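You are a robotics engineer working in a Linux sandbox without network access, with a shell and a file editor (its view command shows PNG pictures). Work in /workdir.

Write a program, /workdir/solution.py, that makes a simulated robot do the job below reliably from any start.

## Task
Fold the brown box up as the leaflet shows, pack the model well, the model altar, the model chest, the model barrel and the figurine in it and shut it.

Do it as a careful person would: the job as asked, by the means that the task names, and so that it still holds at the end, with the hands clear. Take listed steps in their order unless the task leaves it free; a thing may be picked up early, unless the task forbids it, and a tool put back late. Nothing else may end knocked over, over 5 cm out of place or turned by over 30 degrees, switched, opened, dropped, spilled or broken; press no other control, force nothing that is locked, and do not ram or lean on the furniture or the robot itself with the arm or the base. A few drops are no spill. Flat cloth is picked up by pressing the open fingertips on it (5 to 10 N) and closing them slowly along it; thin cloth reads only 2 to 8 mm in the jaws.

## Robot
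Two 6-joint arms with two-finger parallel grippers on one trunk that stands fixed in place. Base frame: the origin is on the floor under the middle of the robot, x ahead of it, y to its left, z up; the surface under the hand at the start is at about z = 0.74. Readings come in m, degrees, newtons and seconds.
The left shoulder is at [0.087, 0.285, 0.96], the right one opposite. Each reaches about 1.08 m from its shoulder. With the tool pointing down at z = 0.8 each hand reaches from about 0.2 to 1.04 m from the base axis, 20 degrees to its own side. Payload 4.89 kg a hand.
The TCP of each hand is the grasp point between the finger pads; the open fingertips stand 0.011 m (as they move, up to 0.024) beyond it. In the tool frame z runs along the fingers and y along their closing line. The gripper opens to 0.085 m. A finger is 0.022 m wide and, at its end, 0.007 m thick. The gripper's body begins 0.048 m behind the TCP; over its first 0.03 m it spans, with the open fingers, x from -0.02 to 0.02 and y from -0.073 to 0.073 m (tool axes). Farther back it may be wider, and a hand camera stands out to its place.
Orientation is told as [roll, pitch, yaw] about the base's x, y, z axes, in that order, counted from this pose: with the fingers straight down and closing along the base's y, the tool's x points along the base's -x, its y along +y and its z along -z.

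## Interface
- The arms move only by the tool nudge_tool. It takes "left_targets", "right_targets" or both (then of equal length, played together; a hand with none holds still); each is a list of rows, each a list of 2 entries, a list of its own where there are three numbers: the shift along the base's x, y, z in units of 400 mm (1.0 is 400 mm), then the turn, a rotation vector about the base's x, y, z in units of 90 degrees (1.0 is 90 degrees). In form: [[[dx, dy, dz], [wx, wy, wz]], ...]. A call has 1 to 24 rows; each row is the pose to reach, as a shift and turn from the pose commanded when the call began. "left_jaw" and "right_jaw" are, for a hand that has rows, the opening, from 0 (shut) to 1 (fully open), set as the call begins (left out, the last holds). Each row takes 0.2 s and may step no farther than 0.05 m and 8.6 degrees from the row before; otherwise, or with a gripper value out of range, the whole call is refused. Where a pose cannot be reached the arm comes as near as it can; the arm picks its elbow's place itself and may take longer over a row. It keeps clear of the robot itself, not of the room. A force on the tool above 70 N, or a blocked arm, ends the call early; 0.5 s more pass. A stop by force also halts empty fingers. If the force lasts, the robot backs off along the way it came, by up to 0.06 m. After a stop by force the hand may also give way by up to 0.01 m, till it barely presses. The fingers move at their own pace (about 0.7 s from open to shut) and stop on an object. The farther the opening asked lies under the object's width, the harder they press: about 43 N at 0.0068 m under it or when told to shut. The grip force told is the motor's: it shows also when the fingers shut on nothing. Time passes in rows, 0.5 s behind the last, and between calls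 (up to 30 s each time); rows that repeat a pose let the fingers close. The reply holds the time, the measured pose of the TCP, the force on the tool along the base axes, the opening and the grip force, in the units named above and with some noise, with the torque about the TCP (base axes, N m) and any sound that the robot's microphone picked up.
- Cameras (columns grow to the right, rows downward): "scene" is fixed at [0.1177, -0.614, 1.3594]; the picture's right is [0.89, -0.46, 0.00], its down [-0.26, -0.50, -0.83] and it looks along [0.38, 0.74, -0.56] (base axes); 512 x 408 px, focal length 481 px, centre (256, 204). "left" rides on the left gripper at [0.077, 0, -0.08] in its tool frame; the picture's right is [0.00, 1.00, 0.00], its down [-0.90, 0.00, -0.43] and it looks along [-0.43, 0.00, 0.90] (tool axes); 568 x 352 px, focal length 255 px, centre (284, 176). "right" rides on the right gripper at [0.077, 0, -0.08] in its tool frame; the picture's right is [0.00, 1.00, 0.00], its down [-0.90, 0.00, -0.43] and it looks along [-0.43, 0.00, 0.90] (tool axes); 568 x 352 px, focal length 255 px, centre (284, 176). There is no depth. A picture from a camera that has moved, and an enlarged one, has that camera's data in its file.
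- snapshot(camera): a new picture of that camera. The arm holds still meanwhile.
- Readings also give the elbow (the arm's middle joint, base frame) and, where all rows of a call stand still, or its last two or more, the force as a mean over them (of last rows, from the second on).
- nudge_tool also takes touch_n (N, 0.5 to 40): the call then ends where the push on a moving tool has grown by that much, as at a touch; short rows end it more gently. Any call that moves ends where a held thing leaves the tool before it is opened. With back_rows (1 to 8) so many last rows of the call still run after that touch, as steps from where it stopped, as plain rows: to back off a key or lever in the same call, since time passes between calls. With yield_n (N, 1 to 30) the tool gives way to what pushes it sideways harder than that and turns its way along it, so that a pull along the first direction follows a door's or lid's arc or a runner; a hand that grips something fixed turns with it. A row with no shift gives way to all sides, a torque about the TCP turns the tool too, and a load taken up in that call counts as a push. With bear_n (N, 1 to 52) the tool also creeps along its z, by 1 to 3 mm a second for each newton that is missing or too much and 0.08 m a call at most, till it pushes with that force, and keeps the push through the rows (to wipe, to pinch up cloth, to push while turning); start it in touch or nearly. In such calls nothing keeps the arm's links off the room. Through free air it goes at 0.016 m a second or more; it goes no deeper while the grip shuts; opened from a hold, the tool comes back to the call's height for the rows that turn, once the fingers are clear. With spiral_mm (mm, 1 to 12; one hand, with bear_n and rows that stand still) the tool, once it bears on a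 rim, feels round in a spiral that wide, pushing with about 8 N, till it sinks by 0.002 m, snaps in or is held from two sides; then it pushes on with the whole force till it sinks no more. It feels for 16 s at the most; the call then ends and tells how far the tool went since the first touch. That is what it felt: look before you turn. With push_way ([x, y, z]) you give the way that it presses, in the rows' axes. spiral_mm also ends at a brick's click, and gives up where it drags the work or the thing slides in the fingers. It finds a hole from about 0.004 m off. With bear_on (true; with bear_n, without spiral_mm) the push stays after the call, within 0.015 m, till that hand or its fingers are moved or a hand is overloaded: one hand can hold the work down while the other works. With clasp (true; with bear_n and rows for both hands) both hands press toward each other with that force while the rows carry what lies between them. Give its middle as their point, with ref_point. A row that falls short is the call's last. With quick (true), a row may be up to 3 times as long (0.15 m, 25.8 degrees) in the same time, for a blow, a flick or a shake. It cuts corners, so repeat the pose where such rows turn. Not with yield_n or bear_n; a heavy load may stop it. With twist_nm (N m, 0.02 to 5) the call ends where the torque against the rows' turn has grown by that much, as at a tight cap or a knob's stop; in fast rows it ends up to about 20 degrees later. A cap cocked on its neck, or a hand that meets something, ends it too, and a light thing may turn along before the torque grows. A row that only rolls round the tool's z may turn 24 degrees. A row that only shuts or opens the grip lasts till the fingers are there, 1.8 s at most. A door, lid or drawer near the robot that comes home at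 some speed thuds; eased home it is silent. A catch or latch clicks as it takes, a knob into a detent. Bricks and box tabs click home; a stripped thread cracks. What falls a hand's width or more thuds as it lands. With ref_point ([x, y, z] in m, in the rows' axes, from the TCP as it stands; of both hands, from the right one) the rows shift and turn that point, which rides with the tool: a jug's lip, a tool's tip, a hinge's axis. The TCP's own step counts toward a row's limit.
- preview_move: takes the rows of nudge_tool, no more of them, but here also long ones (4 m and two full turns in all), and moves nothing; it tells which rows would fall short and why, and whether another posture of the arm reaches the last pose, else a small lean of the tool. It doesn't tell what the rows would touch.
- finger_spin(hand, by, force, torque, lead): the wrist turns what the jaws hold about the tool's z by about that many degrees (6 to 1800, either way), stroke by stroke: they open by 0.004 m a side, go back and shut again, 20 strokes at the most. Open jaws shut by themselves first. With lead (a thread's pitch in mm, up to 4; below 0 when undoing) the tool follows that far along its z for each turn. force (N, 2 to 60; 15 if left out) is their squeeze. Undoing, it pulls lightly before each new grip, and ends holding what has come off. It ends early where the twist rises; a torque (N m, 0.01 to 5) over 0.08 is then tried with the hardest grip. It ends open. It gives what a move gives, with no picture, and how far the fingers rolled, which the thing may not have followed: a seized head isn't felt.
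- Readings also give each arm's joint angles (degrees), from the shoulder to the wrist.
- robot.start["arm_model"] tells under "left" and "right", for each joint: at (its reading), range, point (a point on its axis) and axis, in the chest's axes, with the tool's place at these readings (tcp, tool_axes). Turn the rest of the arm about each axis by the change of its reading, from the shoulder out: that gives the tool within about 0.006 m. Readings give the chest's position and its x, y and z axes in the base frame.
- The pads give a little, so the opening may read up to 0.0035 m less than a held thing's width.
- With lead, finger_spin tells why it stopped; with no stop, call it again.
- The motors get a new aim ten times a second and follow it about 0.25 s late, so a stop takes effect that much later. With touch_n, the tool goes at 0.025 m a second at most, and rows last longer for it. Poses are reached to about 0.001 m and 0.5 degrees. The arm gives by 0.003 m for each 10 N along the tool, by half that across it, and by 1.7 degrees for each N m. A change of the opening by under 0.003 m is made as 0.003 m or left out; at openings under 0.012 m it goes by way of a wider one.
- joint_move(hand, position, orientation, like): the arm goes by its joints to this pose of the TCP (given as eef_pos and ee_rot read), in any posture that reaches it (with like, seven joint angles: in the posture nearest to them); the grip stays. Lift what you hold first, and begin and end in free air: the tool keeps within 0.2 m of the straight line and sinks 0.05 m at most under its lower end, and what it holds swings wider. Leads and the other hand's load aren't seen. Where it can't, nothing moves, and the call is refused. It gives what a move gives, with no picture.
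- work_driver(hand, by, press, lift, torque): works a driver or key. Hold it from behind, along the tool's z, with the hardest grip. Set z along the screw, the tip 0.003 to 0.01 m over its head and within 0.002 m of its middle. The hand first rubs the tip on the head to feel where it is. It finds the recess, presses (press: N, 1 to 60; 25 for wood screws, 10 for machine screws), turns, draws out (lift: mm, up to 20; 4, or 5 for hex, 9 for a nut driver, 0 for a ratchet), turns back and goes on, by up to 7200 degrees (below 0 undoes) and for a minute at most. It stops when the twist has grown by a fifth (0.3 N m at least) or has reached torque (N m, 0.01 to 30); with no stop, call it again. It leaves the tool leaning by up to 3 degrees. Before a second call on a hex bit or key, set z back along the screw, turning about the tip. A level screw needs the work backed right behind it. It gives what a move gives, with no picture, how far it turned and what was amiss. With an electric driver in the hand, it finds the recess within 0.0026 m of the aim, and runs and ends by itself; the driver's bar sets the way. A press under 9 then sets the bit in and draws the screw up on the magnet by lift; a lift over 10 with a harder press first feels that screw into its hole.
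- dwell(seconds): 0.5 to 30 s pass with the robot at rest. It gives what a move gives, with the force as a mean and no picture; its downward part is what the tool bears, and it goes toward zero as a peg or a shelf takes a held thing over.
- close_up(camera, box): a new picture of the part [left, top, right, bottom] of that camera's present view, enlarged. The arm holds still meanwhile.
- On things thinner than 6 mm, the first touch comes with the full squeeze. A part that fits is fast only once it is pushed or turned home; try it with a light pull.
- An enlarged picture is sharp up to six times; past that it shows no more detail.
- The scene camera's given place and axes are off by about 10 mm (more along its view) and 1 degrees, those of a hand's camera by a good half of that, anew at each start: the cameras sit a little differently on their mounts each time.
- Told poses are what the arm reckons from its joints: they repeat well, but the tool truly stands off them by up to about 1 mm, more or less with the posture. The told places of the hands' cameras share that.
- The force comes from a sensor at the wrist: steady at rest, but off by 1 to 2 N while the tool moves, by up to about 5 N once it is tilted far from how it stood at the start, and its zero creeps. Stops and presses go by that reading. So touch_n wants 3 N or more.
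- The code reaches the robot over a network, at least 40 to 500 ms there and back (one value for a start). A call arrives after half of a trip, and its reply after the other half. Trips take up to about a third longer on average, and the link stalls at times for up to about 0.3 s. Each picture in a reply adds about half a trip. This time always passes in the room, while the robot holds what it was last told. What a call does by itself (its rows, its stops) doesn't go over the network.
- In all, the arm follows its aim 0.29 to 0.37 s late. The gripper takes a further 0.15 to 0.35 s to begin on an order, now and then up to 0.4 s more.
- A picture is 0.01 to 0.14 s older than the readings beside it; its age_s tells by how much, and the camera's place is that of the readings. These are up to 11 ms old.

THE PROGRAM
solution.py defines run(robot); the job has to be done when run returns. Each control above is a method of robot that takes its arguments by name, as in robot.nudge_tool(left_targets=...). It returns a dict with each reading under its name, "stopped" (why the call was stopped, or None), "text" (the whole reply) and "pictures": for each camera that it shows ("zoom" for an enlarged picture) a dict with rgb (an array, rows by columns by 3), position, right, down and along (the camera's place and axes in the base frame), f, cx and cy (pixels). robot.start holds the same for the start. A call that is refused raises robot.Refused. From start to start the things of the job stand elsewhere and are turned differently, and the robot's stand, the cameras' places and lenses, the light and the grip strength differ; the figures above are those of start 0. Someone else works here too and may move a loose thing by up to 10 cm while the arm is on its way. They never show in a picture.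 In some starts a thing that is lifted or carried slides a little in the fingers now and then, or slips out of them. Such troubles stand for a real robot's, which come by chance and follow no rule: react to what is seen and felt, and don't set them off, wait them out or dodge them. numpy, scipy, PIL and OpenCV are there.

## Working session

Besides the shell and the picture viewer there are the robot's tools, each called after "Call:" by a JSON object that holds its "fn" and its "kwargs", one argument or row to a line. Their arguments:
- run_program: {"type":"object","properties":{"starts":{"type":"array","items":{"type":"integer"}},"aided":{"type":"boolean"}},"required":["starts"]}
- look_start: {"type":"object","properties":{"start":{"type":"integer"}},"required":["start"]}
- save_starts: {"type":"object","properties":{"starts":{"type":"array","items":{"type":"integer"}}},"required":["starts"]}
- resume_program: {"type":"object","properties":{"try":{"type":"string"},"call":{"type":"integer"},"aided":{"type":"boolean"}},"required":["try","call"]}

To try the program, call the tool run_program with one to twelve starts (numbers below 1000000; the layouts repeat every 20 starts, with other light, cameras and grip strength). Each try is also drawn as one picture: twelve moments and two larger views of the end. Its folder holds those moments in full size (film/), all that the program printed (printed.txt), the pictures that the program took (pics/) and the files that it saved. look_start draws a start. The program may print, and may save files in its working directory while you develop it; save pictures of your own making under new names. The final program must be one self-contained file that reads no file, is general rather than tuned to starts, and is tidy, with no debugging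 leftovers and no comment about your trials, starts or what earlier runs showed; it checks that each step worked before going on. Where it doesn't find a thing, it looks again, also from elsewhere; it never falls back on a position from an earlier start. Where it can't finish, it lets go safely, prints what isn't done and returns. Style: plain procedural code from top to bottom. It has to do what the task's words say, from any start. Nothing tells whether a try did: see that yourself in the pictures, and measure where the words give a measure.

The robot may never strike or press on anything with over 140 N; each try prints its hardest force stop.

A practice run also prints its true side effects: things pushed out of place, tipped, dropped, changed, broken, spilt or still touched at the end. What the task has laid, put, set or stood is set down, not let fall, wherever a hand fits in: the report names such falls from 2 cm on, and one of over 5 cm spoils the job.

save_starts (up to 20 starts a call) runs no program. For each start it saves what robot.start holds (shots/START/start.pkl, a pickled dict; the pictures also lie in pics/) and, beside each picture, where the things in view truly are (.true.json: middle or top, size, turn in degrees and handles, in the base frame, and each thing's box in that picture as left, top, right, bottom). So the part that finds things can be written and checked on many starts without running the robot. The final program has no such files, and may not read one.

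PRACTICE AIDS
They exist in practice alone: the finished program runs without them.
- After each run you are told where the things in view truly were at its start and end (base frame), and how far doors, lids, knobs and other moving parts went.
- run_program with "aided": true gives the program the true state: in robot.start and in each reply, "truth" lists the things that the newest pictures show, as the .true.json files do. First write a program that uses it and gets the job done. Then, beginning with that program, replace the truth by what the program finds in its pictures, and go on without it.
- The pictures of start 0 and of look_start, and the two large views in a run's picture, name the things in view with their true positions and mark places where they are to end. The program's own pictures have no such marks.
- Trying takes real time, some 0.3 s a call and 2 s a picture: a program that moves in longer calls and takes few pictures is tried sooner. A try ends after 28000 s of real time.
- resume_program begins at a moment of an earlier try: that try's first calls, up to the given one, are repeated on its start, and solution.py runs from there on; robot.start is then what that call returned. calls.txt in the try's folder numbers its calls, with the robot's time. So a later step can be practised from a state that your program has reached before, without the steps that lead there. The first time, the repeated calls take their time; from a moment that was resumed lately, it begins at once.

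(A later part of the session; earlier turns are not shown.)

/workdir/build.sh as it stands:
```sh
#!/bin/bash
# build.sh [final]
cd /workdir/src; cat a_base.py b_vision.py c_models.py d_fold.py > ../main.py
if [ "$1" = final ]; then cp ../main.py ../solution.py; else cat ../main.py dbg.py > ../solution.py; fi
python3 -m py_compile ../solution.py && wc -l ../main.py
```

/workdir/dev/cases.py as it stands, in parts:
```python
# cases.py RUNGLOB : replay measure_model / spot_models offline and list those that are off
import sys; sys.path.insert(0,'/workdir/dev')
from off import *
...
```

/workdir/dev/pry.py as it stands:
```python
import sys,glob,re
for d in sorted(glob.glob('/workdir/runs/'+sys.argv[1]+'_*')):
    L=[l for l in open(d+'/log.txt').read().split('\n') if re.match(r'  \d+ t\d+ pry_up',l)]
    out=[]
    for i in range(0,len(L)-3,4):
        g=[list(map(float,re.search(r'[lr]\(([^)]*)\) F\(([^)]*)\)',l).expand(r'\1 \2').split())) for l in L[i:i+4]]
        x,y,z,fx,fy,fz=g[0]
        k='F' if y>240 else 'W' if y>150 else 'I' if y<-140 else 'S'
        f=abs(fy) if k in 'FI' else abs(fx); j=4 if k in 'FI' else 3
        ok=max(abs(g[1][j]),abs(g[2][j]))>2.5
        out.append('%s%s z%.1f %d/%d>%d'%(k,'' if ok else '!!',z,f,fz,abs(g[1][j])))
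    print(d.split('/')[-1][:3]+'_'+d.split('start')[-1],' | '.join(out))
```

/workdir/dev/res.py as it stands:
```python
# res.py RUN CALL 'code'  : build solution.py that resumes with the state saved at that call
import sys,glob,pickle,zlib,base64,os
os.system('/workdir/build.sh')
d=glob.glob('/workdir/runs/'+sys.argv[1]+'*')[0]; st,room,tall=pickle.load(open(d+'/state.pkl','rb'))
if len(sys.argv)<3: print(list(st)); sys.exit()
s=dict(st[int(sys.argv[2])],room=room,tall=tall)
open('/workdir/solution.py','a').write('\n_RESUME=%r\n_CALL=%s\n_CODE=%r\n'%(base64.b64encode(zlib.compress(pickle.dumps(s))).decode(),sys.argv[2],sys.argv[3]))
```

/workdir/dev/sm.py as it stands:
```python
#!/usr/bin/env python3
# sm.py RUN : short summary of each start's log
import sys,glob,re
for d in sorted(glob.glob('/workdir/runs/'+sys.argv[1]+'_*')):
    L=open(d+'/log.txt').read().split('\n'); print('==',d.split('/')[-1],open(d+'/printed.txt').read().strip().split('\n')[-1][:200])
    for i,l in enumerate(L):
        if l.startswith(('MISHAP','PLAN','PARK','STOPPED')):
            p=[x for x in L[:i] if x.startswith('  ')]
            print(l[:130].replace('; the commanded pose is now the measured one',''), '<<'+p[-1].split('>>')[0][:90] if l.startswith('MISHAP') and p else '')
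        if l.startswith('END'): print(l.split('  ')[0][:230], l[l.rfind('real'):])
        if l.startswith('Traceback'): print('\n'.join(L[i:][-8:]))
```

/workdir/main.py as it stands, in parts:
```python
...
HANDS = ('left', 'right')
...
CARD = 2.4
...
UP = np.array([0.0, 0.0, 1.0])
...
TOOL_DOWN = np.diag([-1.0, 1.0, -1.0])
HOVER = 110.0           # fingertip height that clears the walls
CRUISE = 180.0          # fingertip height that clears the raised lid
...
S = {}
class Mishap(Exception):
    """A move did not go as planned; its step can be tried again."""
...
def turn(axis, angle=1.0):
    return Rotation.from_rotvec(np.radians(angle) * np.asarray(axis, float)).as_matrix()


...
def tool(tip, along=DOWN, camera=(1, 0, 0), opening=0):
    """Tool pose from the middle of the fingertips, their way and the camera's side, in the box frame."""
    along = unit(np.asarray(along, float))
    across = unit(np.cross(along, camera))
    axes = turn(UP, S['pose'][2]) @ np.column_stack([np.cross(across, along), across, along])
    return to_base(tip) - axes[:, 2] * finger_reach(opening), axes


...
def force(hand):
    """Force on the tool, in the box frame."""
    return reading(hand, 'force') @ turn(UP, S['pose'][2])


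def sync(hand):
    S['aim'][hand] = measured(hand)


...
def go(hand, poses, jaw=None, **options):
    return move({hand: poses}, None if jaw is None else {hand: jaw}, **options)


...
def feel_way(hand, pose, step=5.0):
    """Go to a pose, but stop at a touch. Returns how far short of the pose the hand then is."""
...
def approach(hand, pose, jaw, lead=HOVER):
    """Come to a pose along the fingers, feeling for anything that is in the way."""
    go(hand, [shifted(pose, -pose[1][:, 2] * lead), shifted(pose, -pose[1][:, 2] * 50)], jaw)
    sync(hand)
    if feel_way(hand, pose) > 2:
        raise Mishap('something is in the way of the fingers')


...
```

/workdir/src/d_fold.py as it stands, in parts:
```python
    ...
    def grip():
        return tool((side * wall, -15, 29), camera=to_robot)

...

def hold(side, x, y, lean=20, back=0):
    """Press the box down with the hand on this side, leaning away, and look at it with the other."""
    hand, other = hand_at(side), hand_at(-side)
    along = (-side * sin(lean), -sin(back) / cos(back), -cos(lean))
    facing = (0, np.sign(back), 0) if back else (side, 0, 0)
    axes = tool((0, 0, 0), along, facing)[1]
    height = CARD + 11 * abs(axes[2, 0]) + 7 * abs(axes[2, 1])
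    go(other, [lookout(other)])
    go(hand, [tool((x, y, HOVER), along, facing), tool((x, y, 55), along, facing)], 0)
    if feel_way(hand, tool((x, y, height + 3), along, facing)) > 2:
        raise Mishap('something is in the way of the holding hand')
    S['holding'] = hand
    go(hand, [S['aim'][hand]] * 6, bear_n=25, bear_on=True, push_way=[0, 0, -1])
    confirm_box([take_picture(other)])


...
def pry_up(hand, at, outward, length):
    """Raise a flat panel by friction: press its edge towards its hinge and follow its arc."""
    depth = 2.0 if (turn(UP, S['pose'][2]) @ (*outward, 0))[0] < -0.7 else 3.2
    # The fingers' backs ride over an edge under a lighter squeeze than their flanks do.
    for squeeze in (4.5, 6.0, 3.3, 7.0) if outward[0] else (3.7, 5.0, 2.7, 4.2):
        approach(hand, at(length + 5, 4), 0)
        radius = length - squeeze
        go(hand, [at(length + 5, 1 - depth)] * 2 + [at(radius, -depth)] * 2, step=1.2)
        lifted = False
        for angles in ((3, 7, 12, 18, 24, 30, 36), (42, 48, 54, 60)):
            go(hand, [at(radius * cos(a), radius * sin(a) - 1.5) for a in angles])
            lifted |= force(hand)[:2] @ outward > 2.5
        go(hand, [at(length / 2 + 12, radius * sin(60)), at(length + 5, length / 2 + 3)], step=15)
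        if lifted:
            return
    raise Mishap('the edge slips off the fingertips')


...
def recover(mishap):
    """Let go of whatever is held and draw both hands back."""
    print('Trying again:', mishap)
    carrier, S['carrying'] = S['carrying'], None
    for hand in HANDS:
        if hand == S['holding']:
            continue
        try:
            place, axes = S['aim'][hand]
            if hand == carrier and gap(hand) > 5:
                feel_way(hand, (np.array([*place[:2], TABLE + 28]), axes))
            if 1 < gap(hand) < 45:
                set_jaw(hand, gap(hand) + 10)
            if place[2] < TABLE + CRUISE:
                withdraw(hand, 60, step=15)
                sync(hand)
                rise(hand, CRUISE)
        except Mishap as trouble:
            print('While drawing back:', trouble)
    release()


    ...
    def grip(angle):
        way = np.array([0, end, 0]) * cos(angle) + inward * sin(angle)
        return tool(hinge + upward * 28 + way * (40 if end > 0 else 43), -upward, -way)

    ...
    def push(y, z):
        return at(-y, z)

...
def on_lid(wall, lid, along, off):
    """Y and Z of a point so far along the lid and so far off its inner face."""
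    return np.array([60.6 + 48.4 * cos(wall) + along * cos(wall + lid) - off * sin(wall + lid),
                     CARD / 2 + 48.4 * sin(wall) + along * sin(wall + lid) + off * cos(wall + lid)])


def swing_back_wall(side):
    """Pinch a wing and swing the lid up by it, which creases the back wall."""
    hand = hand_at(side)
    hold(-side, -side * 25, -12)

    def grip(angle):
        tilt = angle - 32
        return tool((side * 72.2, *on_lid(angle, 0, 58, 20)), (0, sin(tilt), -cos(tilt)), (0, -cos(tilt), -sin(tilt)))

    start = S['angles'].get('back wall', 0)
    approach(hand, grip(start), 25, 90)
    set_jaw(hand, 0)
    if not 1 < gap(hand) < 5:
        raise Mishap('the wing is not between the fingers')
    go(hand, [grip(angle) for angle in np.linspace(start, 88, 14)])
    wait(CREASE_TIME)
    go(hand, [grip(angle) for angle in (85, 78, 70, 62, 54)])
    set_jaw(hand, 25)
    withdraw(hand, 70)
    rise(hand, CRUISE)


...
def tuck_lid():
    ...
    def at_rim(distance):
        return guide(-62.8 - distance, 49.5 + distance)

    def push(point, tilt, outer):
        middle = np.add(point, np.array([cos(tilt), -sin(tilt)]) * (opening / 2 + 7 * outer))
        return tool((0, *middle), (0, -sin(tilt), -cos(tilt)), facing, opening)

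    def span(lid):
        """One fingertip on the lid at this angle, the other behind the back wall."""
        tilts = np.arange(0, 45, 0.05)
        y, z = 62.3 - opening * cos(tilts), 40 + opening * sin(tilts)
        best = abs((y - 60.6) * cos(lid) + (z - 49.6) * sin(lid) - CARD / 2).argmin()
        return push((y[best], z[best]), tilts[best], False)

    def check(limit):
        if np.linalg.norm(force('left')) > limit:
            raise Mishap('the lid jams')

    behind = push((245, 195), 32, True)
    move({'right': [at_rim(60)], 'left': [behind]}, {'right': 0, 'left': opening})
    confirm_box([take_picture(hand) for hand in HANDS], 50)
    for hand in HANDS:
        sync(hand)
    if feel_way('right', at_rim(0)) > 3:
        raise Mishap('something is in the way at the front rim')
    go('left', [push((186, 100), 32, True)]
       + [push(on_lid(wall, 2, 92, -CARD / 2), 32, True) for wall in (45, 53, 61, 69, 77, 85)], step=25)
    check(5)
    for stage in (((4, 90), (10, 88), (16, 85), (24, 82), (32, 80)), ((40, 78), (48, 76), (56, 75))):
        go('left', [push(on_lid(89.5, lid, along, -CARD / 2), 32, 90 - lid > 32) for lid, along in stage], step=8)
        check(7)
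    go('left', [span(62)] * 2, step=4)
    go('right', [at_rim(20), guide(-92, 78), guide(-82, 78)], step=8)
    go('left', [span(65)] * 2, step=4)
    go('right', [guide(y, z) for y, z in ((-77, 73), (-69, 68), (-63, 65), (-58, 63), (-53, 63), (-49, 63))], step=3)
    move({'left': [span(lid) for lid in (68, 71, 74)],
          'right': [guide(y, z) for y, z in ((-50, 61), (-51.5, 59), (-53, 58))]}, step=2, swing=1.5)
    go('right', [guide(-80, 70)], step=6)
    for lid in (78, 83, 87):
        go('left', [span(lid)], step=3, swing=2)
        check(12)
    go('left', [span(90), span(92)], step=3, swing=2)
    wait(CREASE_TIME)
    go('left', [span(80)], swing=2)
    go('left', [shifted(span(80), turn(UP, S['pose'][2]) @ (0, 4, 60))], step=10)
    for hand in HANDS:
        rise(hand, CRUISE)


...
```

Call:
{"fn": "run_program", "kwargs": {
  "starts": [21,32,35,24,30,27],
  "aided": true
}}

```text
start 21: the program ran to its end; ended at 1225 s after 517 calls; force stops 0; side effects: none; picture: runs/049_start21/film.png
truly, at the start (base frame, m): brown box middle [0.594, 0.084, 0.741], turned 63.0 degrees; model well middle [0.481, -0.155, 0.749], turned -96.0 degrees; brown box inside top [0.593, 0.085, 0.742], turned 63.0 degrees; model altar middle [0.651, 0.261, 0.75], turned 118.0 degrees; model chest middle [0.49, -0.067, 0.751], turned 153.0 degrees; model barrel middle [0.581, 0.27, 0.752], turned 125.0 degrees; figurine middle [0.729, 0.249, 0.753], turned 137.0 degrees; crypt wall tile middle [0.515, -0.285, 0.771], turned -87.0 degrees; crypt corner tile middle [0.6, -0.285, 0.777], turned -86.0 degrees; small caddy drawer middle [0.59, 0.615, 0.761], turned -86.0 degrees; brown box left front ear middle [0.626, -0.045, 0.741],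 turned to -0.0 degrees (shut 90.0, open 0.0); crypt corner tile middle [0.685, -0.285, 0.777], turned -84.0 degrees; brown box left side middle [0.549, -0.006, 0.741], turned to -0.0 degrees (shut 90.0, open 0.0); model plank door middle [0.515, -0.375, 0.769], turned -90.0 degrees; caddy top middle [0.721, 0.66, 0.751], turned -93.0 degrees; door holder middle [0.515, -0.375, 0.751], turned -90.0 degrees
truly, at the end (base frame, m): brown box wall top middle [0.561, 0.006, 0.79], turned to 82.5 degrees (shut 90.0, open 0.0); brown box lid middle [0.561, 0.071, 0.789], turned to 93.5 degrees (shut 90.0, open 0.0); brown box lid flap middle [0.561, 0.014, 0.768], turned to 86.3 degrees (shut 90.0, open 0.0); brown box inner wall middle [0.561, 0.01, 0.767], turned to 96.6 degrees (shut 90.0, open 0.0); brown box front wall middle [0.561, 0.004, 0.766], turned to 89.5 degrees (shut 90.0, open 0.0); brown box left lid wing middle [0.488, 0.068, 0.771], turned to 87.8 degrees (shut 90.0, open 0.0); brown box left side middle [0.485, 0.064, 0.766], turned to 89.4 degrees (shut 90.0, open 0.0); brown box right side middle [0.638, 0.065, 0.766], turned to 89.4 degrees (shut 90.0, open 0.0); brown box back wall middle [0.561, 0.126, 0.766], turned to 87.5 degrees (shut 90.0, open 0.0); crypt corner tile middle [0.6, -0.285, 0.777], turned -86.0 degrees; crypt corner tile middle [0.685, -0.285, 0.777], turned -84.0 degrees; box leaflet middle [0.913, 0.023, 0.873], turned -91.0 degrees; small caddy drawer middle [0.59, 0.615, 0.761], turned -86.0 degrees; door holder middle [0.515, -0.375, 0.751], turned -90.0 degrees
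truly, parts that move: brown box left front ear turns from 90 (shut) to 0 (open) degrees: -0 at the start, -13.2 to 148.9 on the way, 89.6 at the end; brown box left side turns from 90 (shut) to 0 (open) degrees: -0 at the start, -0 to 142.2 on the way, 89.4 at the end; brown box lid flap turns from 90 (shut) to 0 (open) degrees: 0 at the start, 0 to 108.6 on the way, 86.3 at the end; brown box lid turns from 90 (shut) to 0 (open) degrees: -0 at the start, -0.1 to 93.5 on the way, 93.5 at the end; brown box left lid wing turns from 90 (shut) to 0 (open) degrees: 0 at the start, 0 to 149.2 on the way, 87.8 at the end; brown box right lid wing turns from 90 (shut) to 0 (open) degrees: 0 at the start, 0 to 149.9 on the way, 88.8 at the end; brown box back wall turns from 90 (shut) to 0 (open) degrees: -0 at the start, -0.2 to 90.5 on the way, 87.5 at the end; brown box left back ear turns from 90 (shut) to 0 (open) degrees: 0 at the start, -13.2 to 147.8 on the way, 89.4 at the end
The box is folded, packed and shut.

start 32: the program ran to its end; ended at 1147 s after 502 calls; force stops 0; side effects: none; picture: runs/049_start32/film.png
truly, at the start (base frame, m): brown box middle [0.568, -0.01, 0.741], turned 86.0 degrees; brown box inside top [0.567, -0.01, 0.742], turned 86.0 degrees; model altar middle [0.536, 0.187, 0.75], turned 179.0 degrees; model barrel middle [0.512, 0.237, 0.752], turned 99.0 degrees; figurine middle [0.354, 0.214, 0.753], turned 34.0 degrees; crypt corner tile middle [0.635, -0.285, 0.777], turned -84.0 degrees; art brush middle [0.913, -0.263, 0.866], turned -152.0 degrees; art brush middle [0.912, -0.245, 0.866], turned 159.0 degrees; crypt wall tile middle [0.635, -0.375, 0.771], turned -95.0 degrees; art brush middle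 [0.923, -0.27, 0.864], turned -155.0 degrees; art brush middle [0.919, -0.236, 0.866], turned 128.0 degrees; crypt corner tile middle [0.55, -0.285, 0.777], turned -86.0 degrees; model tomb middle [0.55, -0.375, 0.749], turned -82.0 degrees; crypt leaflet middle [0.814, -0.54, 0.873], turned -90.0 degrees; tall glass middle [0.932, -0.252, 0.815], turned 110.0 degrees; brown box left front ear middle [0.649, -0.116, 0.741], turned to -0.0 degrees (shut 90.0, open 0.0)
truly, at the end (base frame, m): brown box wall top middle [0.559, -0.08, 0.79], turned to 81.8 degrees (shut 90.0, open 0.0); brown box lid middle [0.559, -0.016, 0.788], turned to 94.0 degrees (shut 90.0, open 0.0); brown box inner wall middle [0.559, -0.077, 0.767], turned to 97.2 degrees (shut 90.0, open 0.0); brown box lid flap middle [0.559, -0.073, 0.767], turned to 85.7 degrees (shut 90.0, open 0.0); brown box front wall middle [0.559, -0.083, 0.766], turned to 89.5 degrees (shut 90.0, open 0.0); brown box left side middle [0.483, -0.022, 0.766], turned to 89.8 degrees (shut 90.0, open 0.0); brown box right side middle [0.636, -0.022, 0.766], turned to 89.5 degrees (shut 90.0, open 0.0); brown box back wall middle [0.559, 0.04, 0.766], turned to 87.5 degrees (shut 90.0, open 0.0); crypt corner tile middle [0.55, -0.285, 0.777], turned -86.0 degrees; crypt corner tile middle [0.635, -0.285, 0.777], turned -84.0 degrees; box leaflet middle [0.848, 0.053, 0.873], turned -84.0 degrees; art brush middle [0.912, -0.245, 0.866], turned 159.0 degrees; art brush middle [0.919, -0.236, 0.866], turned 128.0 degrees; tall glass middle [0.932, -0.252, 0.815], turned 110.0 degrees
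truly, parts that move: brown box left front ear turns from 90 (shut) to 0 (open) degrees: -0 at the start, -17.1 to 149.1 on the way, 89.6 at the end; brown box left lid wing turns from 90 (shut) to 0 (open) degrees: 0 at the start, 0 to 148.4 on the way, 87.9 at the end; brown box right lid wing turns from 90 (shut) to 0 (open) degrees: 0 at the start, 0 to 150.1 on the way, 88 at the end; brown box left back ear turns from 90 (shut) to 0 (open) degrees: 0 at the start, -17 to 148 on the way, 89.4 at the end; brown box right back ear turns from 90 (shut) to 0 (open) degrees: 0 at the start, -19.3 to 147.9 on the way, 89.5 at the end; brown box lid turns from 90 (shut) to 0 (open) degrees: -0 at the start, -0.1 to 94 on the way, 94 at the end; brown box lid flap turns from 90 (shut) to 0 (open) degrees: 0 at the start, 0 to 111.1 on the way, 85.7 at the end; brown box left side turns from 90 (shut) to 0 (open) degrees: -0 at the start, -0 to 143.4 on the way, 89.8 at the end
The box is folded, packed and shut.

start 35: the program ran to its end; ended at 1094 s after 530 calls; force stops 0; side effects: none; picture: runs/049_start35/film.png
truly, at the start (base frame, m): brown box middle [0.607, -0.003, 0.741], turned -113.0 degrees; model well middle [0.632, -0.248, 0.749], turned -12.0 degrees; brown box inside top [0.608, -0.004, 0.742], turned -113.0 degrees; model altar middle [0.768, 0.135, 0.75], turned 102.0 degrees; model chest middle [0.494, -0.245, 0.751], turned 53.0 degrees; model barrel middle [0.63, 0.175, 0.752], turned 55.0 degrees; figurine middle [0.694, 0.178, 0.753], turned 172.0 degrees; crypt corner tile middle [0.65, -0.335, 0.777], turned -86.0 degrees; crypt wall tile middle [0.565, -0.335, 0.771], turned -87.0 degrees; model plank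 door middle [0.565, -0.425, 0.769], turned -90.0 degrees; brown box left front ear middle [0.565, 0.123, 0.741], turned to -0.0 degrees (shut 90.0, open 0.0); crypt corner tile middle [0.735, -0.335, 0.777], turned -84.0 degrees; brown box left side middle [0.645, 0.09, 0.741], turned to -0.0 degrees (shut 90.0, open 0.0); door holder middle [0.565, -0.425, 0.751], turned -90.0 degrees; model tomb middle [0.65, -0.425, 0.749], turned -82.0 degrees; brown box right back ear middle [0.646, -0.128, 0.741], turned to 0.0 degrees (shut 90.0, open 0.0)
truly, at the end (base frame, m): brown box wall top middle [0.54, -0.065, 0.79], turned to 83.6 degrees (shut 90.0, open 0.0); brown box lid middle [0.54, -0.001, 0.788], turned to 94.0 degrees (shut 90.0, open 0.0); brown box inner wall middle [0.54, -0.062, 0.766], turned to 95.5 degrees (shut 90.0, open 0.0); brown box lid flap middle [0.54, -0.058, 0.767], turned to 85.8 degrees (shut 90.0, open 0.0); brown box front wall middle [0.54, -0.068, 0.766], turned to 89.4 degrees (shut 90.0, open 0.0); brown box left side middle [0.464, -0.007, 0.766], turned to 90.1 degrees (shut 90.0, open 0.0); brown box right side middle [0.617, -0.006, 0.766], turned to 89.5 degrees (shut 90.0, open 0.0); brown box back wall middle [0.54, 0.055, 0.766], turned to 87.6 degrees (shut 90.0, open 0.0); model plank door middle [0.565, -0.425, 0.769], turned -90.0 degrees; door holder middle [0.565, -0.425, 0.751], turned -90.0 degrees
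truly, parts that move: brown box left front ear turns from 90 (shut) to 0 (open) degrees: -0 at the start, -19.8 to 147.6 on the way, 89.6 at the end; brown box left side turns from 90 (shut) to 0 (open) degrees: -0 at the start, -0 to 144.4 on the way, 90.1 at the end; brown box right back ear turns from 90 (shut) to 0 (open) degrees: 0 at the start, -16 to 148 on the way, 89.6 at the end; brown box right front ear turns from 90 (shut) to 0 (open) degrees: -0 at the start, -16.1 to 147.5 on the way, 89.6 at the end; brown box inner wall turns from 90 (shut) to 0 (open) degrees: -0 at the start, -0 to 126.7 on the way, 95.5 at the end; brown box wall top turns from 90 (shut) to 0 (open) degrees: -0 at the start, -0 to 85.7 on the way, 83.6 at the end; brown box right side turns from 90 (shut) to 0 (open) degrees: -0 at the start, -0 to 143.1 on the way, 89.5 at the end; brown box front wall turns from 90 (shut) to 0 (open) degrees: -0 at the start, -0.2 to 90.7 on the way, 89.4 at the end
Trying again: a pose is out of reach
While drawing back: a pose is out of reach
Trying again: stopped in row 5 (right hand): the held thing left the tool; the commanded pose is now the measured one
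The box is folded, packed and shut.

start 24: the program ran to its end; ended at 1172 s after 484 calls; force stops 0; side effects: none; picture: runs/049_start24/film.png
truly, at the start (base frame, m): brown box middle [0.536, -0.048, 0.741], turned -96.0 degrees; model well middle [0.466, -0.22, 0.749], turned 74.0 degrees; brown box inside top [0.538, -0.048, 0.742], turned -96.0 degrees; model altar middle [0.702, 0.113, 0.75], turned -170.0 degrees; model chest middle [0.699, -0.249, 0.751], turned -126.0 degrees; model barrel middle [0.759, 0.11, 0.752], turned 173.0 degrees; figurine middle [0.67, 0.176, 0.753], turned -166.0 degrees; crypt corner tile middle [0.65, -0.385, 0.777], turned -86.0 degrees; crypt wall tile middle [0.565, -0.385, 0.771], turned -87.0 degrees; crypt corner tile middle [0.735, -0.385, 0.777], turned -84.0 degrees; model plank door middle [0.565, -0.475, 0.769], turned -90.0 degrees; model tomb middle [0.65, -0.475, 0.749], turned -82.0 degrees; door holder middle [0.565, -0.475, 0.751], turned -90.0 degrees; crypt wall tile middle [0.735, -0.475, 0.771], turned -95.0 degrees; brown box right back ear middle [0.61, -0.157, 0.741], turned to 0.0 degrees (shut 90.0, open 0.0); small caddy drawer middle [0.64, 0.515, 0.761], turned -86.0 degrees
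truly, at the end (base frame, m): brown box inside top [0.54, -0.062, 0.742], turned 0.0 degrees; brown box wall top middle [0.541, -0.122, 0.79], turned to 82.8 degrees (shut 90.0, open 0.0); brown box lid middle [0.54, -0.058, 0.788], turned to 93.5 degrees (shut 90.0, open 0.0); brown box lid flap middle [0.54, -0.115, 0.767], turned to 86.4 degrees (shut 90.0, open 0.0); brown box inner wall middle [0.54, -0.119, 0.767], turned to 96.3 degrees (shut 90.0, open 0.0); brown box front wall middle [0.541, -0.125, 0.766], turned to 89.5 degrees (shut 90.0, open 0.0); brown box left lid wing middle [0.467, -0.061, 0.77], turned to 87.8 degrees (shut 90.0, open 0.0); brown box left side middle [0.464, -0.064, 0.766], turned to 89.4 degrees (shut 90.0, open 0.0); brown box right side middle [0.617, -0.063, 0.766], turned to 89.4 degrees (shut 90.0, open 0.0); brown box back wall middle [0.54, -0.002, 0.766], turned to 88.0 degrees (shut 90.0, open 0.0); crypt corner tile middle [0.65, -0.385, 0.777], turned -86.0 degrees; crypt corner tile middle [0.735, -0.385, 0.777], turned -84.0 degrees
truly, parts that move: brown box right back ear turns from 90 (shut) to 0 (open) degrees: 0 at the start, -16 to 149.2 on the way, 89.4 at the end; brown box right front ear turns from 90 (shut) to 0 (open) degrees: -0 at the start, -16.1 to 147.2 on the way, 89.6 at the end; brown box left front ear turns from 90 (shut) to 0 (open) degrees: -0 at the start, -20.7 to 147.4 on the way, 89.6 at the end; brown box inner wall turns from 90 (shut) to 0 (open) degrees: -0 at the start, -0 to 125.1 on the way, 96.3 at the end; brown box wall top turns from 90 (shut) to 0 (open) degrees: -0 at the start, -0 to 84.9 on the way, 82.8 at the end; brown box right side turns from 90 (shut) to 0 (open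) degrees: -0 at the start, -0 to 143.1 on the way, 89.4 at the end; brown box front wall turns from 90 (shut) to 0 (open) degrees: -0 at the start, -0.2 to 90.7 on the way, 89.5 at the end; brown box left side turns from 90 (shut) to 0 (open) degrees: -0 at the start, -0 to 144.7 on the way, 89.4 at the end
The box is folded, packed and shut.

start 30: the program ran to its end; ended at 1442 s after 613 calls; force stops 1, the hardest at 70 N; side effects: none; picture: runs/049_start30/film.png
truly, at the start (base frame, m): brown box middle [0.48, -0.096, 0.741], turned -115.0 degrees; model well middle [0.502, -0.302, 0.749], turned -145.0 degrees; brown box inside top [0.481, -0.097, 0.742], turned -115.0 degrees; model altar middle [0.648, 0.119, 0.75], turned 12.0 degrees; model chest middle [0.626, -0.336, 0.751], turned 25.0 degrees; model barrel middle [0.48, 0.1, 0.752], turned 59.0 degrees; figurine middle [0.416, 0.115, 0.753], turned -14.0 degrees; crypt corner tile middle [0.6, -0.435, 0.777], turned -86.0 degrees; brown box right lid wing middle [0.593, -0.25, 0.741], turned to 0.0 degrees (shut 90.0, open 0.0); crypt wall tile middle [0.515, -0.435, 0.771], turned -87.0 degrees; brown box right back ear middle [0.513, -0.223, 0.741], turned to 0.0 degrees (shut 90.0, open 0.0); crypt corner tile middle [0.685, -0.435, 0.777], turned -84.0 degrees; brown box lid middle [0.629, -0.167, 0.741], turned to -0.0 degrees (shut 90.0, open 0.0); model plank door middle [0.515, -0.525, 0.769], turned -90.0 degrees; brown box lid flap middle [0.698, -0.2, 0.741], turned to 0.0 degrees (shut 90.0, open 0.0); brown box back wall middle [0.556, -0.133, 0.741], turned to -0.0 degrees (shut 90.0, open 0.0)
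truly, at the end (base frame, m): brown box middle [0.453, 0.053, 0.741], turned -83.0 degrees; model well middle [0.442, 0.08, 0.751], turned -131.0 degrees; brown box inside top [0.454, 0.053, 0.742], turned -83.0 degrees; model altar middle [0.484, 0.09, 0.753], turned -3.0 degrees; model chest middle [0.476, 0.015, 0.753], turned 60.0 degrees; model barrel middle [0.448, 0.001, 0.754], turned 59.0 degrees; figurine middle [0.452, 0.041, 0.755], turned 4.0 degrees; brown box lid flap middle [0.556, 0.065, 0.909], turned to 1.7 degrees (shut 90.0, open 0.0); brown box left lid wing middle [0.533, 0.151, 0.836], turned to 26.4 degrees (shut 90.0, open 0.0); brown box lid middle [0.551, 0.064, 0.833], turned to 38.4 degrees (shut 90.0, open 0.0); brown box right lid wing middle [0.542, -0.009, 0.837], turned to 89.8 degrees (shut 90.0, open 0.0); box leaflet middle [0.929, -0.115, 0.873], turned -90.0 degrees; brown box left back ear middle [0.506, 0.11, 0.766], turned to 86.5 degrees (shut 90.0, open 0.0); brown box back wall middle [0.53, 0.062, 0.759], turned to 46.9 degrees (shut 90.0, open 0.0); brown box right back ear middle [0.518, 0.01, 0.766], turned to 86.6 degrees (shut 90.0, open 0.0); crypt corner tile middle [0.685, -0.435, 0.777], turned -84.0 degrees
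truly, parts that move: brown box right lid wing turns from 90 (shut) to 0 (open) degrees: 0 at the start, 0 to 152.9 on the way, 89.8 at the end; brown box right back ear turns from 90 (shut) to 0 (open) degrees: 0 at the start, -16.1 to 148.4 on the way, 86.6 at the end; brown box lid turns from 90 (shut) to 0 (open) degrees: -0 at the start, -0 to 78.8 on the way, 38.4 at the end; brown box lid flap turns from 90 (shut) to 0 (open) degrees: 0 at the start, -29.9 to 106.4 on the way, 1.7 at the end; brown box back wall turns from 90 (shut) to 0 (open) degrees: -0 at the start, -0.2 to 91 on the way, 46.9 at the end; brown box right front ear turns from 90 (shut) to 0 (open) degrees: -0 at the start, -16.2 to 147.8 on the way, 89.6 at the end; brown box right side turns from 90 (shut) to 0 (open) degrees: -0 at the start, -0 to 143.1 on the way, 89 at the end; brown box front wall turns from 90 (shut) to 0 (open) degrees: -0 at the start, -0.1 to 90.7 on the way, 89.5 at the end
Trying again: stopped in row 13 (right hand): the force on the tool passed its limit at 70 N (the readings are from after the stop); the commanded pose is now the measured one
Trying again: the lid jams
Trying again: the lid jams
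Trying again: the lid jams
Trying again: the box is not to be seen
Stopped, as the box is not to be seen. Not done: shut the box.

start 27: the program ran to its end; ended at 1080 s after 535 calls; force stops 0; side effects: none; picture: runs/049_start27/film.png
truly, at the start (base frame, m): brown box middle [0.477, 0.096, 0.741], turned -102.0 degrees; model well middle [0.434, -0.139, 0.749], turned -95.0 degrees; brown box inside top [0.479, 0.096, 0.742], turned -102.0 degrees; model altar middle [0.761, 0.219, 0.75], turned -130.0 degrees; model chest middle [0.482, -0.082, 0.751], turned -1.0 degrees; model barrel middle [0.545, 0.249, 0.752], turned 110.0 degrees; small caddy drawer middle [0.59, 0.615, 0.761], turned -86.0 degrees; caddy top middle [0.721, 0.66, 0.751], turned -93.0 degrees; crypt wall tile middle [0.515, -0.285, 0.771], turned -87.0 degrees; crypt corner tile middle [0.6, -0.285, 0.777], turned -86.0 degrees; crypt corner tile middle [0.685, -0.285, 0.777], turned -84.0 degrees; brown box right back ear middle [0.54, -0.019, 0.741], turned to 0.0 degrees (shut 90.0, open 0.0); model plank door middle [0.515, -0.375, 0.769], turned -90.0 degrees; brown box right lid wing middle [0.624, -0.026, 0.741], turned to 0.0 degrees (shut 90.0, open 0.0); brown box right side middle [0.457, -0.003, 0.741], turned to -0.0 degrees (shut 90.0, open 0.0); door holder middle [0.515, -0.375, 0.751], turned -90.0 degrees
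truly, at the end (base frame, m): brown box wall top middle [0.532, 0.005, 0.79], turned to 83.3 degrees (shut 90.0, open 0.0); brown box lid middle [0.532, 0.07, 0.788], turned to 93.9 degrees (shut 90.0, open 0.0); brown box lid flap middle [0.532, 0.013, 0.767], turned to 85.9 degrees (shut 90.0, open 0.0); brown box inner wall middle [0.532, 0.009, 0.766], turned to 95.8 degrees (shut 90.0, open 0.0); brown box front wall middle [0.532, 0.002, 0.766], turned to 89.4 degrees (shut 90.0, open 0.0); brown box left side middle [0.456, 0.063, 0.766], turned to 89.7 degrees (shut 90.0, open 0.0); brown box right side middle [0.609, 0.063, 0.766], turned to 89.4 degrees (shut 90.0, open 0.0); brown box back wall middle [0.532, 0.125, 0.766], turned to 87.5 degrees (shut 90.0, open 0.0); crypt wall tile middle [0.515, -0.285, 0.771], turned -87.0 degrees; crypt corner tile middle [0.6, -0.285, 0.777], turned -86.0 degrees; crypt corner tile middle [0.685, -0.285, 0.777], turned -84.0 degrees; model plank door middle [0.515, -0.375, 0.769], turned -90.0 degrees; box leaflet middle [0.927, 0.053, 0.873], turned -89.0 degrees; door holder middle [0.515, -0.375, 0.751], turned -90.0 degrees; model tomb middle [0.6, -0.375, 0.749], turned -82.0 degrees
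truly, parts that move: brown box right back ear turns from 90 (shut) to 0 (open) degrees: 0 at the start, -18.4 to 147.6 on the way, 89.4 at the end; brown box right lid wing turns from 90 (shut) to 0 (open) degrees: 0 at the start, 0 to 151.6 on the way, 87.8 at the end; brown box right side turns from 90 (shut) to 0 (open) degrees: -0 at the start, -0 to 143.9 on the way, 89.4 at the end; brown box left front ear turns from 90 (shut) to 0 (open) degrees: -0 at the start, -17.1 to 147.8 on the way, 89.6 at the end; brown box wall top turns from 90 (shut) to 0 (open) degrees: -0 at the start, -0 to 84.6 on the way, 83.3 at the end; brown box front wall turns from 90 (shut) to 0 (open) degrees: -0 at the start, -0.2 to 90.7 on the way, 89.4 at the end; brown box inner wall turns from 90 (shut) to 0 (open) degrees: -0 at the start, -0 to 126.1 on the way, 95.8 at the end; brown box left side turns from 90 (shut) to 0 (open) degrees: -0 at the start, -0 to 143.4 on the way, 89.7 at the end
The box is folded, packed and shut.
```

```bash
cd /workdir && python3 dev/sm.py 049 | grep -E '^(==|MISHAP|PARK)'; python3 dev/pry.py 049 | grep -o '^[0-9_]*\|[SIWF]!![^|]*\|F z[^|]*' | tr '\n' ' '; echo; for d in runs/049*; do echo $(basename $d) $(grep 'press_ridge<' $d/log.txt | grep -v '<press' | sed -e 's/.*click.*/C/' -e 's/^ .*/./' | tr -d '\n'); done; grep -B9 -A6 -m1 MISHAP runs/049_start30/log.txt | cut -c1-210; echo; grep -B4 -A3 -m1 MISHAP runs/049_start35/log.txt | cut -c1-330
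```

```text
== 049_start21 The box is folded, packed and shut.
PARK model chest [506. -92.] 
== 049_start24 The box is folded, packed and shut.
== 049_start27 The box is folded, packed and shut.
== 049_start30 Stopped, as the box is not to be seen. Not done: shut the box.
MISHAP 63 stopped in row 13 (right hand): the force on the tool passed its limit at 70 N (the readings are from after the stop); t <<  63 t130 pry_up<bend_panel r(137.5 0.0 -0.2) F(0 -1 0) o0.0 
MISHAP 485 the lid jams <<  485 t1127 tuck_lid<shut_lid l(0.7 26.0 56.2) F(-0 11 11) o82.3
MISHAP 521 the lid jams <<  521 t1216 tuck_lid<shut_lid l(0.7 25.9 56.4) F(0 12 12) o82.3
MISHAP 557 the lid jams <<  557 t1305 tuck_lid<shut_lid l(1.5 25.8 56.7) F(-1 11 12) o82.3
MISHAP 613 the box is not to be seen <<  611 t1440 survey_pictures<inspect l(170.5 238.6 319.0) F(1 -1 -0) o85.2 r(169.6 -101.7 3
== 049_start32 The box is folded, packed and shut.
== 049_start35 The box is folded, packed and shut.
MISHAP 322 a pose is out of reach <<  322 t678 approach<swing_back_wall r(73.7 212.2 99.8) F(0 -0 -0) o24.7 
MISHAP 430 stopped in row 5 (right hand): the held thing left the tool <<  430 t893 carry<put_in_box r(199.3 -30.5 69.9) F(1 -0 1) o0.0 
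049_21 F z-0.3 10/8>9 049_24 F z0.2 9/5>10 049_27 F z-0.1 9/3>8 049_30 S!! z27.3 0/0>0  W!! z24.0 0/0>0 049_32 F!! z0.1 7/8>1  F z-0.0 9/7>7 049_35 F z-0.1 8/4>8 
049_start21 ...C...
049_start24 C...
049_start27 ..C.
049_start30 C...
049_start32 C...
049_start35 C...
LOCATE 55 pic 21 2 True [303, 231] pose [ 479.7  -96.3 -115.6] ls:88/85 true [480. -98.] -115.0
  56 t113 hold<fold_panel r(118.3 102.7 211.0) F(-0 -0 0) o0.0
  57 t115 hold<fold_panel l(-25.4 -0.1 55.3) F(1 2 -1) o0.0
  58 t118 feel_way<hold l(-25.1 0.3 9.8) F(0 2 -2) o0.0
  59 t120 hold<fold_panel l(-25.3 0.3 5.0) F(0 -4 24) o0.0
LOCATE 60 pic 23 1 True [267] pose [ 478.8  -97.5 -115.3] ls:88/85 true [480. -98.] -115.0
  61 t123 approach<pry_up r(141.0 -0.2 54.3) F(0 -0 0) o0.0
  62 t126 feel_way<approach r(140.5 0.3 4.3) F(0 -0 0) o0.0
  63 t130 pry_up<bend_panel r(137.5 0.0 -0.2) F(0 -1 0) o0.0 >>stopped in row 13 (right hand): the force on the tool passed its limit at 70 N (the readings are from after the stop); the commanded pose is now th
MISHAP 63 stopped in row 13 (right hand): the force on the tool passed its limit at 70 N (the readings are from after the stop); the commanded pose is now the measured one
  64 t131 recover<recover r(136.9 0.1 59.4) F(0 0 -1) o0.0
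  65 t133 rise<recover r(136.7 1.1 180.1) F(-0 0 -1) o0.0
  66 t134 release<recover l(-35.6 1.6 27.9) F(1 2 -2) o0.0
  67 t136 release<recover l(-69.3 1.9 122.1) F(1 2 -2) o0.0
  68 t138 box_pictures<inspect l(-104.9 -3.4 210.8) F(-0 1 -2) o0.0 r(119.4 103.1 210.9) F(0 -0 -0) o0.0
LOCATE 70 pic 24 2 True [285, 275] pose [ 480.2  -96.6 -115.7] ls:88/85 rs:-1/0 true [480. -98.] -115.0

  319 t671 feel_way<hold l(-24.7 -11.6 10.0) F(-1 -1 0) o0.0
  320 t673 hold<swing_back_wall l(-24.5 -11.6 5.6) F(-2 -7 26) o0.0
LOCATE 321 pic 66 1 True [370] pose [539.8  -6.7 -89.7] ls:90/89 rs:90 rfe:90/90 rbe:90/87 lfe:90/90 lbe:90/88 fw:90/89 wt:90/84 iw:90/95 rlw:91 llw:90 lf:61 true [540.  -7.] -90.0
  322 t678 approach<swing_back_wall r(73.7 212.2 99.8) F(0 -0 -0) o24.7 >>right hand out of reach, approached as far as the arm can: row 18 (row 18: joint 3 at its end (1 is at the shoulder); short by 0.004 m and 2.0 degrees
MISHAP 322 a pose is out of reach
  323 t680 set_jaw<recover r(74.2 212.3 100.9) F(0 -1 -0) o34.8
  324 t681 recover<recover r(74.8 213.1 103.4) F(0 -1 0) o34.8 >>right hand out of reach, approached as far as the arm can: row 1 (row 1: joint 3 at its end (1 is at the shoulder); short by 0.012 m and 0.0 degrees)
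  325 t682 release<recover l(-33.2 -13.0 17.7) F(-0 -0 -1) o0.0
```

```bash
cd /workdir && sed -n '/^  7[0-9] /,$p' runs/049_start30/log.txt | awk '$1=="LOCATE"&&$2>200&&$2<490 || ($1>=73&&$1<=84) || ($1>=228&&$1<=300&&/pry_up|bend_panel/&&!/approach/) || ($1>=476&&$1<=486)' | sed -e 's/LOCATE\(.*\)pose \(\[[^]]*\]\).*iw:[0-9/]*/LOC\1\2/' -e 's/<bend_panel//;s/<fold_panel//;s/<shut_lid//' | cut -c1-140; sed -n '/^  32[6-9] /p;/^  33[0-9] /p' runs/049_start35/log.txt | grep -E 'approach|swing_back_wall<' | cut -c1-120
```

```text
  73 t146 feel_way<hold l(-24.5 0.4 9.6) F(0 2 -1) o0.0
  74 t148 hold l(-24.6 0.5 4.9) F(1 -6 26) o0.0
  76 t151 approach<pry_up r(140.8 -0.2 54.5) F(1 -0 1) o0.0
  77 t154 feel_way<approach r(140.9 0.8 3.6) F(-0 -0 -0) o0.0
  78 t158 pry_up r(135.4 0.2 -0.2) F(15 -3 11) o0.0
  79 t160 pry_up r(126.8 0.5 24.8) F(13 1 4) o0.0 rs:33
  80 t162 pry_up r(111.5 0.9 39.7) F(10 -2 11) o0.0 rs:59
  81 t164 pry_up r(141.1 0.2 27.3) F(0 -0 -0) o0.0 rs:26
  82 t165 bend_panel r(140.6 0.1 1.9) F(0 -0 0) o0.0
  83 t170 bend_panel r(57.3 0.6 24.4) F(6 -1 7) o0.0 rbe:-10 rfe:-10 rs:142
  84 t179 bend_panel l(-27.5 1.8 4.8) F(-1 -1 24) o0.0 r(56.9 1.0 23.8) F(4 -1 5) o0.0 rbe:-16 rfe:-16
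LOC 202 pic 46 1 True [349] [545.7 -68.8 -91.4] true [546. -69.] -91.0
LOC 218 pic 47 2 True [320, 289] [549.6 -68.6 -91.8] true [548. -69.] -92.0
LOC 223 pic 49 1 True [339] [547.9 -68.5 -91.8] true [549. -69.] -92.0
LOC 251 pic 50 2 True [340, 259] [545.7 -67.  -92.3] true [546. -68.] -92.0
LOC 260 pic 52 6 True [347, 382, 384, 468, 251, 240] [547.9 -67.4 -92.3] true [546. -68.] -92.0
LOC 271 pic 58 2 True [425, 207] [535.9 -66.9 -90.1] true [535. -67.] -90.0
LOC 276 pic 60 1 True [394] [533.3 -67.4 -90. ] true [535. -67.] -90.0
  279 t641 pry_up r(124.6 181.2 -0.2) F(10 -3 11) o0.0
  280 t644 pry_up r(119.2 181.1 20.5) F(15 0 4) o0.0 rlw:30
  281 t645 pry_up r(103.5 180.4 29.7) F(4 0 2) o0.0 rlw:62
  282 t648 pry_up r(129.1 180.6 22.7) F(-0 -1 0) o0.0 rlw:29
  283 t649 bend_panel r(128.7 180.0 1.8) F(-0 -1 1) o0.0
  284 t654 bend_panel r(57.0 180.2 15.8) F(1 -1 3) o0.0 rlw:153
  285 t663 bend_panel l(-24.5 168.2 4.9) F(-1 -4 25) o0.0 r(57.1 180.4 15.9) F(0 -1 3) o0.0
  286 t665 bend_panel r(106.1 180.4 109.8) F(-0 -0 0) o0.0 rlw:91
LOC 291 pic 61 2 True [426, 253] [536.5 -65.4 -90. ] rlw:92/91 true [535. -66.] -90.0
LOC 296 pic 63 1 True [370] [536.9 -65.1 -90.1] rlw:92/91 true [535. -66.] -90.0
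  299 t690 pry_up l(-123.9 180.8 -0.5) F(-12 -3 6) o0.0
  300 t693 pry_up l(-117.5 181.5 20.6) F(-11 0 3) o0.0 llw:32
LOC 311 pic 64 2 True [251, 463] [534.8 -66.2 -90.2] rlw:92/91 llw:90/88 true [536. -67.] -90.0
LOC 316 pic 66 1 True [432] [534.6 -66.5 -90.2] rlw:92/91 llw:90/88 true [536. -67.] -90.0
LOC 331 pic 67 2 True [452, 248] [534.7 -65.6 -89.9] rlw:92/91 llw:90/88 lf:62 true [534. -66.] -90.0
LOC 336 pic 69 1 True [408] [532.3 -65.7 -90. ] rlw:92 llw:90 lf:62 true [534. -66.] -90.0
LOC 350 pic 70 2 True [396, 193] [535.8 -64.  -90.2] rlw:92/90 llw:90/83 lf:62/62 bw:43/42 true [534. -65.] -90.0
LOC 359 pic 72 6 True [337, 363, 400, 484, 228, 230] [535.4 -64.6 -90.5] rlw:92/90 llw:90/83 lf:62/62 bw:43/42 true [534. -65.] -90.0
LOC 457 pic 93 2 True [394, 184] [535.4 -63.9 -90.3] rlw:92/90 llw:90/83 lf:62/62 bw:43/42 true [534. -65.] -90.0
LOC 470 pic 95 2 True [282, 71] [536.6 -64.1  -0.2] rlw:92/90 llw:90/83 lf:62/62 bw:43 true [535. -66.] 0.0
LOC 473 pic 97 2 True [258, 230] [536.1 -66.1   0. ] rlw:92 llw:90 lf:62/62 bw:43 true [535. -66.] 0.0
  476 t1108 tuck_lid l(0.0 61.2 93.8) F(1 -0 -2) o80.9 bw:90 l:29
  477 t1110 tuck_lid l(0.9 40.9 72.4) F(2 1 6) o82.8 lbe:92 l:40
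  478 t1112 tuck_lid l(0.9 32.0 70.7) F(1 6 15) o81.1 rbe:94
  479 t1114 tuck_lid r(-0.6 -82.3 77.7) F(1 -1 0) o0.0
  480 t1116 tuck_lid l(0.8 30.1 71.0) F(0 6 19) o80.4 lbe:95
  481 t1120 tuck_lid r(-0.7 -48.9 63.6) F(1 -0 0) o0.0
  482 t1122 tuck_lid l(1.9 28.7 66.9) F(-1 12 22) o80.9 r(-0.4 -53.7 57.9) F(3 -4 -0) o0.0
  483 t1124 tuck_lid r(-0.6 -80.4 70.8) F(1 0 0) o0.0 lbe:101 rbe:101
  484 t1125 tuck_lid l(-0.2 25.3 55.5) F(2 2 3) o82.3 lbe:93 rbe:94
  485 t1127 tuck_lid l(0.7 26.0 56.2) F(-0 11 11) o82.3
  486 t1128 recover<recover l(-0.5 38.9 108.1) F(1 -0 -2) o80.9 bw:80 l:27
  335 t700 approach<swing_back_wall r(71.5 193.5 65.4) F(0 -0 0) o24.7
  336 t703 feel_way<approach r(71.7 166.3 20.9) F(1 -0 1) o24.7
  338 t709 swing_back_wall<raise_back_wall r(72.7 44.7 107.9) F(2 5 -0) o2.4 bw:88
  339 t717 swing_back_wall<raise_back_wall l(-23.7 -10.6 5.4) F(-1 -4 25) o0.0 r(72.9 44.5 107.9) F(2 4 0) o2.4
```

```bash
cd /workdir && python3 - <<'EOF'
import glob,re
for d in sorted(glob.glob('runs/04[3459]_*')):
    A={};a=b=None;h=''
    for l in open(d+'/log.txt'):
        if l.startswith('LOCATE'):
            for k,v in re.findall(r' (rlw|llw):-?\d+/(-?\d+)',l): A[k]=int(v)
        if 'hold<swing_back_wall' in l and a is None: a=dict(A)
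        if ' swing_back_wall<' in l: h=h or re.search(r'[lr]\((-?)',l).group(1) or '+'
        if 'tuck_lid' in l and b is None: b=dict(A)
    print(d[5:8]+'_'+d.split('start')[1],h,*[f"{k[0]}{a.get(k)}>{(b or A).get(k)}" for k in('rlw','llw')],end=' | ')
EOF
cat > /tmp/e.py <<'EOF'
import sys; sys.path.insert(0,'/workdir/dev'); from ed import *
rep("def hold(side, x, y, lean=20, back=0):","def hold(side, x, y, lean=20, back=0, top=CARD):")
rep("    height = CARD + 11 * abs(axes[2, 0])","    height = top + 11 * abs(axes[2, 0])")
rep("[tool((x, y, HOVER), along, facing), tool((x, y, 55), along, facing)]","[tool((x, y, z), along, facing) for z in (HOVER, max(55, height + 15))]")
rep("""    hold(-side, -side * 25, -12)
""","""    hold(-side, -side * 30, -57, top=RIDGE)
""")
rep("HOVER = 110.0 ","RIDGE = 52.0            # height of the rolled front wall\nHOVER = 110.0 ")
rep("approach(hand, grip(start), 25, 90)","approach(hand, grip(start), 25, 60)")
rep("""    depth = 2.0 if (turn(UP, S['pose'][2]) @ (*outward, 0))[0] < -0.7 else 3.2
""","""    # Pushing away from the robot digs the fingertips in, so they are then set less deep.
    depth = 2.6 + 0.6 * (turn(UP, S['pose'][2]) @ (*outward, 0))[0]
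""")
rep("""    def check(limit):
        if np.linalg.norm(force('left')) > limit:
            raise Mishap('the lid jams')
""","""    def fold_over(poses, **options):
        go('left', poses, **options)
        if np.linalg.norm(force('left')) > 8:
            raise Mishap('the lid jams')
""")
rep("""    go('left', [push((186, 100), 32, True)]
       + [push(on_lid(wall, 2, 92, -CARD / 2), 32, True) for wall in (45, 53, 61, 69, 77, 85)], step=25)
    check(5)
""","""    fold_over([push((186, 100), 32, True)]
              + [push(on_lid(wall, 2, 92, -CARD / 2), 32, True) for wall in (45, 53, 61, 69, 77, 85)], step=25)
""")
rep("""        go('left', [push(on_lid(89.5, lid, along, -CARD / 2), 32, 90 - lid > 32) for lid, along in stage], step=8)
        check(7)
    go('left', [span(62)] * 2, step=4)""","""        fold_over([push(on_lid(89.5, lid, along, -CARD / 2), 32, 90 - lid > 32) for lid, along in stage], step=8)
    fold_over([span(62)] * 2, step=4)""")
rep("go('left', [span(65)] * 2, step=4)","fold_over([span(65)] * 2, step=4)")
rep("""        go('left', [span(lid)], step=3, swing=2)
        check(12)
""","""        fold_over([span(lid)], step=3, swing=2)
""")
EOF
python3 /tmp/e.py && python3 dev/res.py 049_start30
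```

```text
043_1 + r89>89 l89>88 | 043_12 - r88>86 l88>88 | 043_19 + r90>89 l89>85 | 043_2 + r88>88 l89>88 | 043_6 + r89>89 l89>87 | 043_7 - r90>84 l89>89 | 044_10 + r89>89 l90>88 | 044_11 - r89>85 l88>87 | 044_14 + r90>90 l89>84 | 044_15 + r89>89 l90>85 | 044_9 + r90>90 l90>87 | 045_13 - r88>85 l89>89 | 045_15 + r89>89 l90>87 | 045_16 + r91>90 l90>86 | 045_17 - r89>84 l89>89 | 045_4 + r90>90 l90>88 | 049_21 + r89>89 l89>84 | 049_24 + r89>89 l90>88 | 049_27 - r90>86 l90>90 | 049_30 + r91>90 l88>83 | 049_32 - r89>88 l88>88 | 049_35 + r90>90 l90>86 | 1422 ../main.py
[32, 35, 55, 70, 90, 99, 110, 177, 197, 218, 251, 260, 271, 291, 311, 331, 350, 359, 470, 493, 506, 529, 542, 565, 578]
```

```bash
cd /workdir && cat > /tmp/e.py <<'EOF'
import sys; sys.path.insert(0,'/workdir/dev'); from ed import *
rep("        if np.linalg.norm(force('left')) > 8:","        if np.linalg.norm(force('left') - free) > 8:")
rep("""    for hand in HANDS:
        sync(hand)
    if feel_way('right', at_rim(0)) > 3:""","""    free = force('left')
    for hand in HANDS:
        sync(hand)
    if feel_way('right', at_rim(0)) > 3:""")
EOF
python3 /tmp/e.py && python3 dev/res.py 049_start30 331 "raise_back_wall(); shut_lid()"
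```

```text
1423 ../main.py
```

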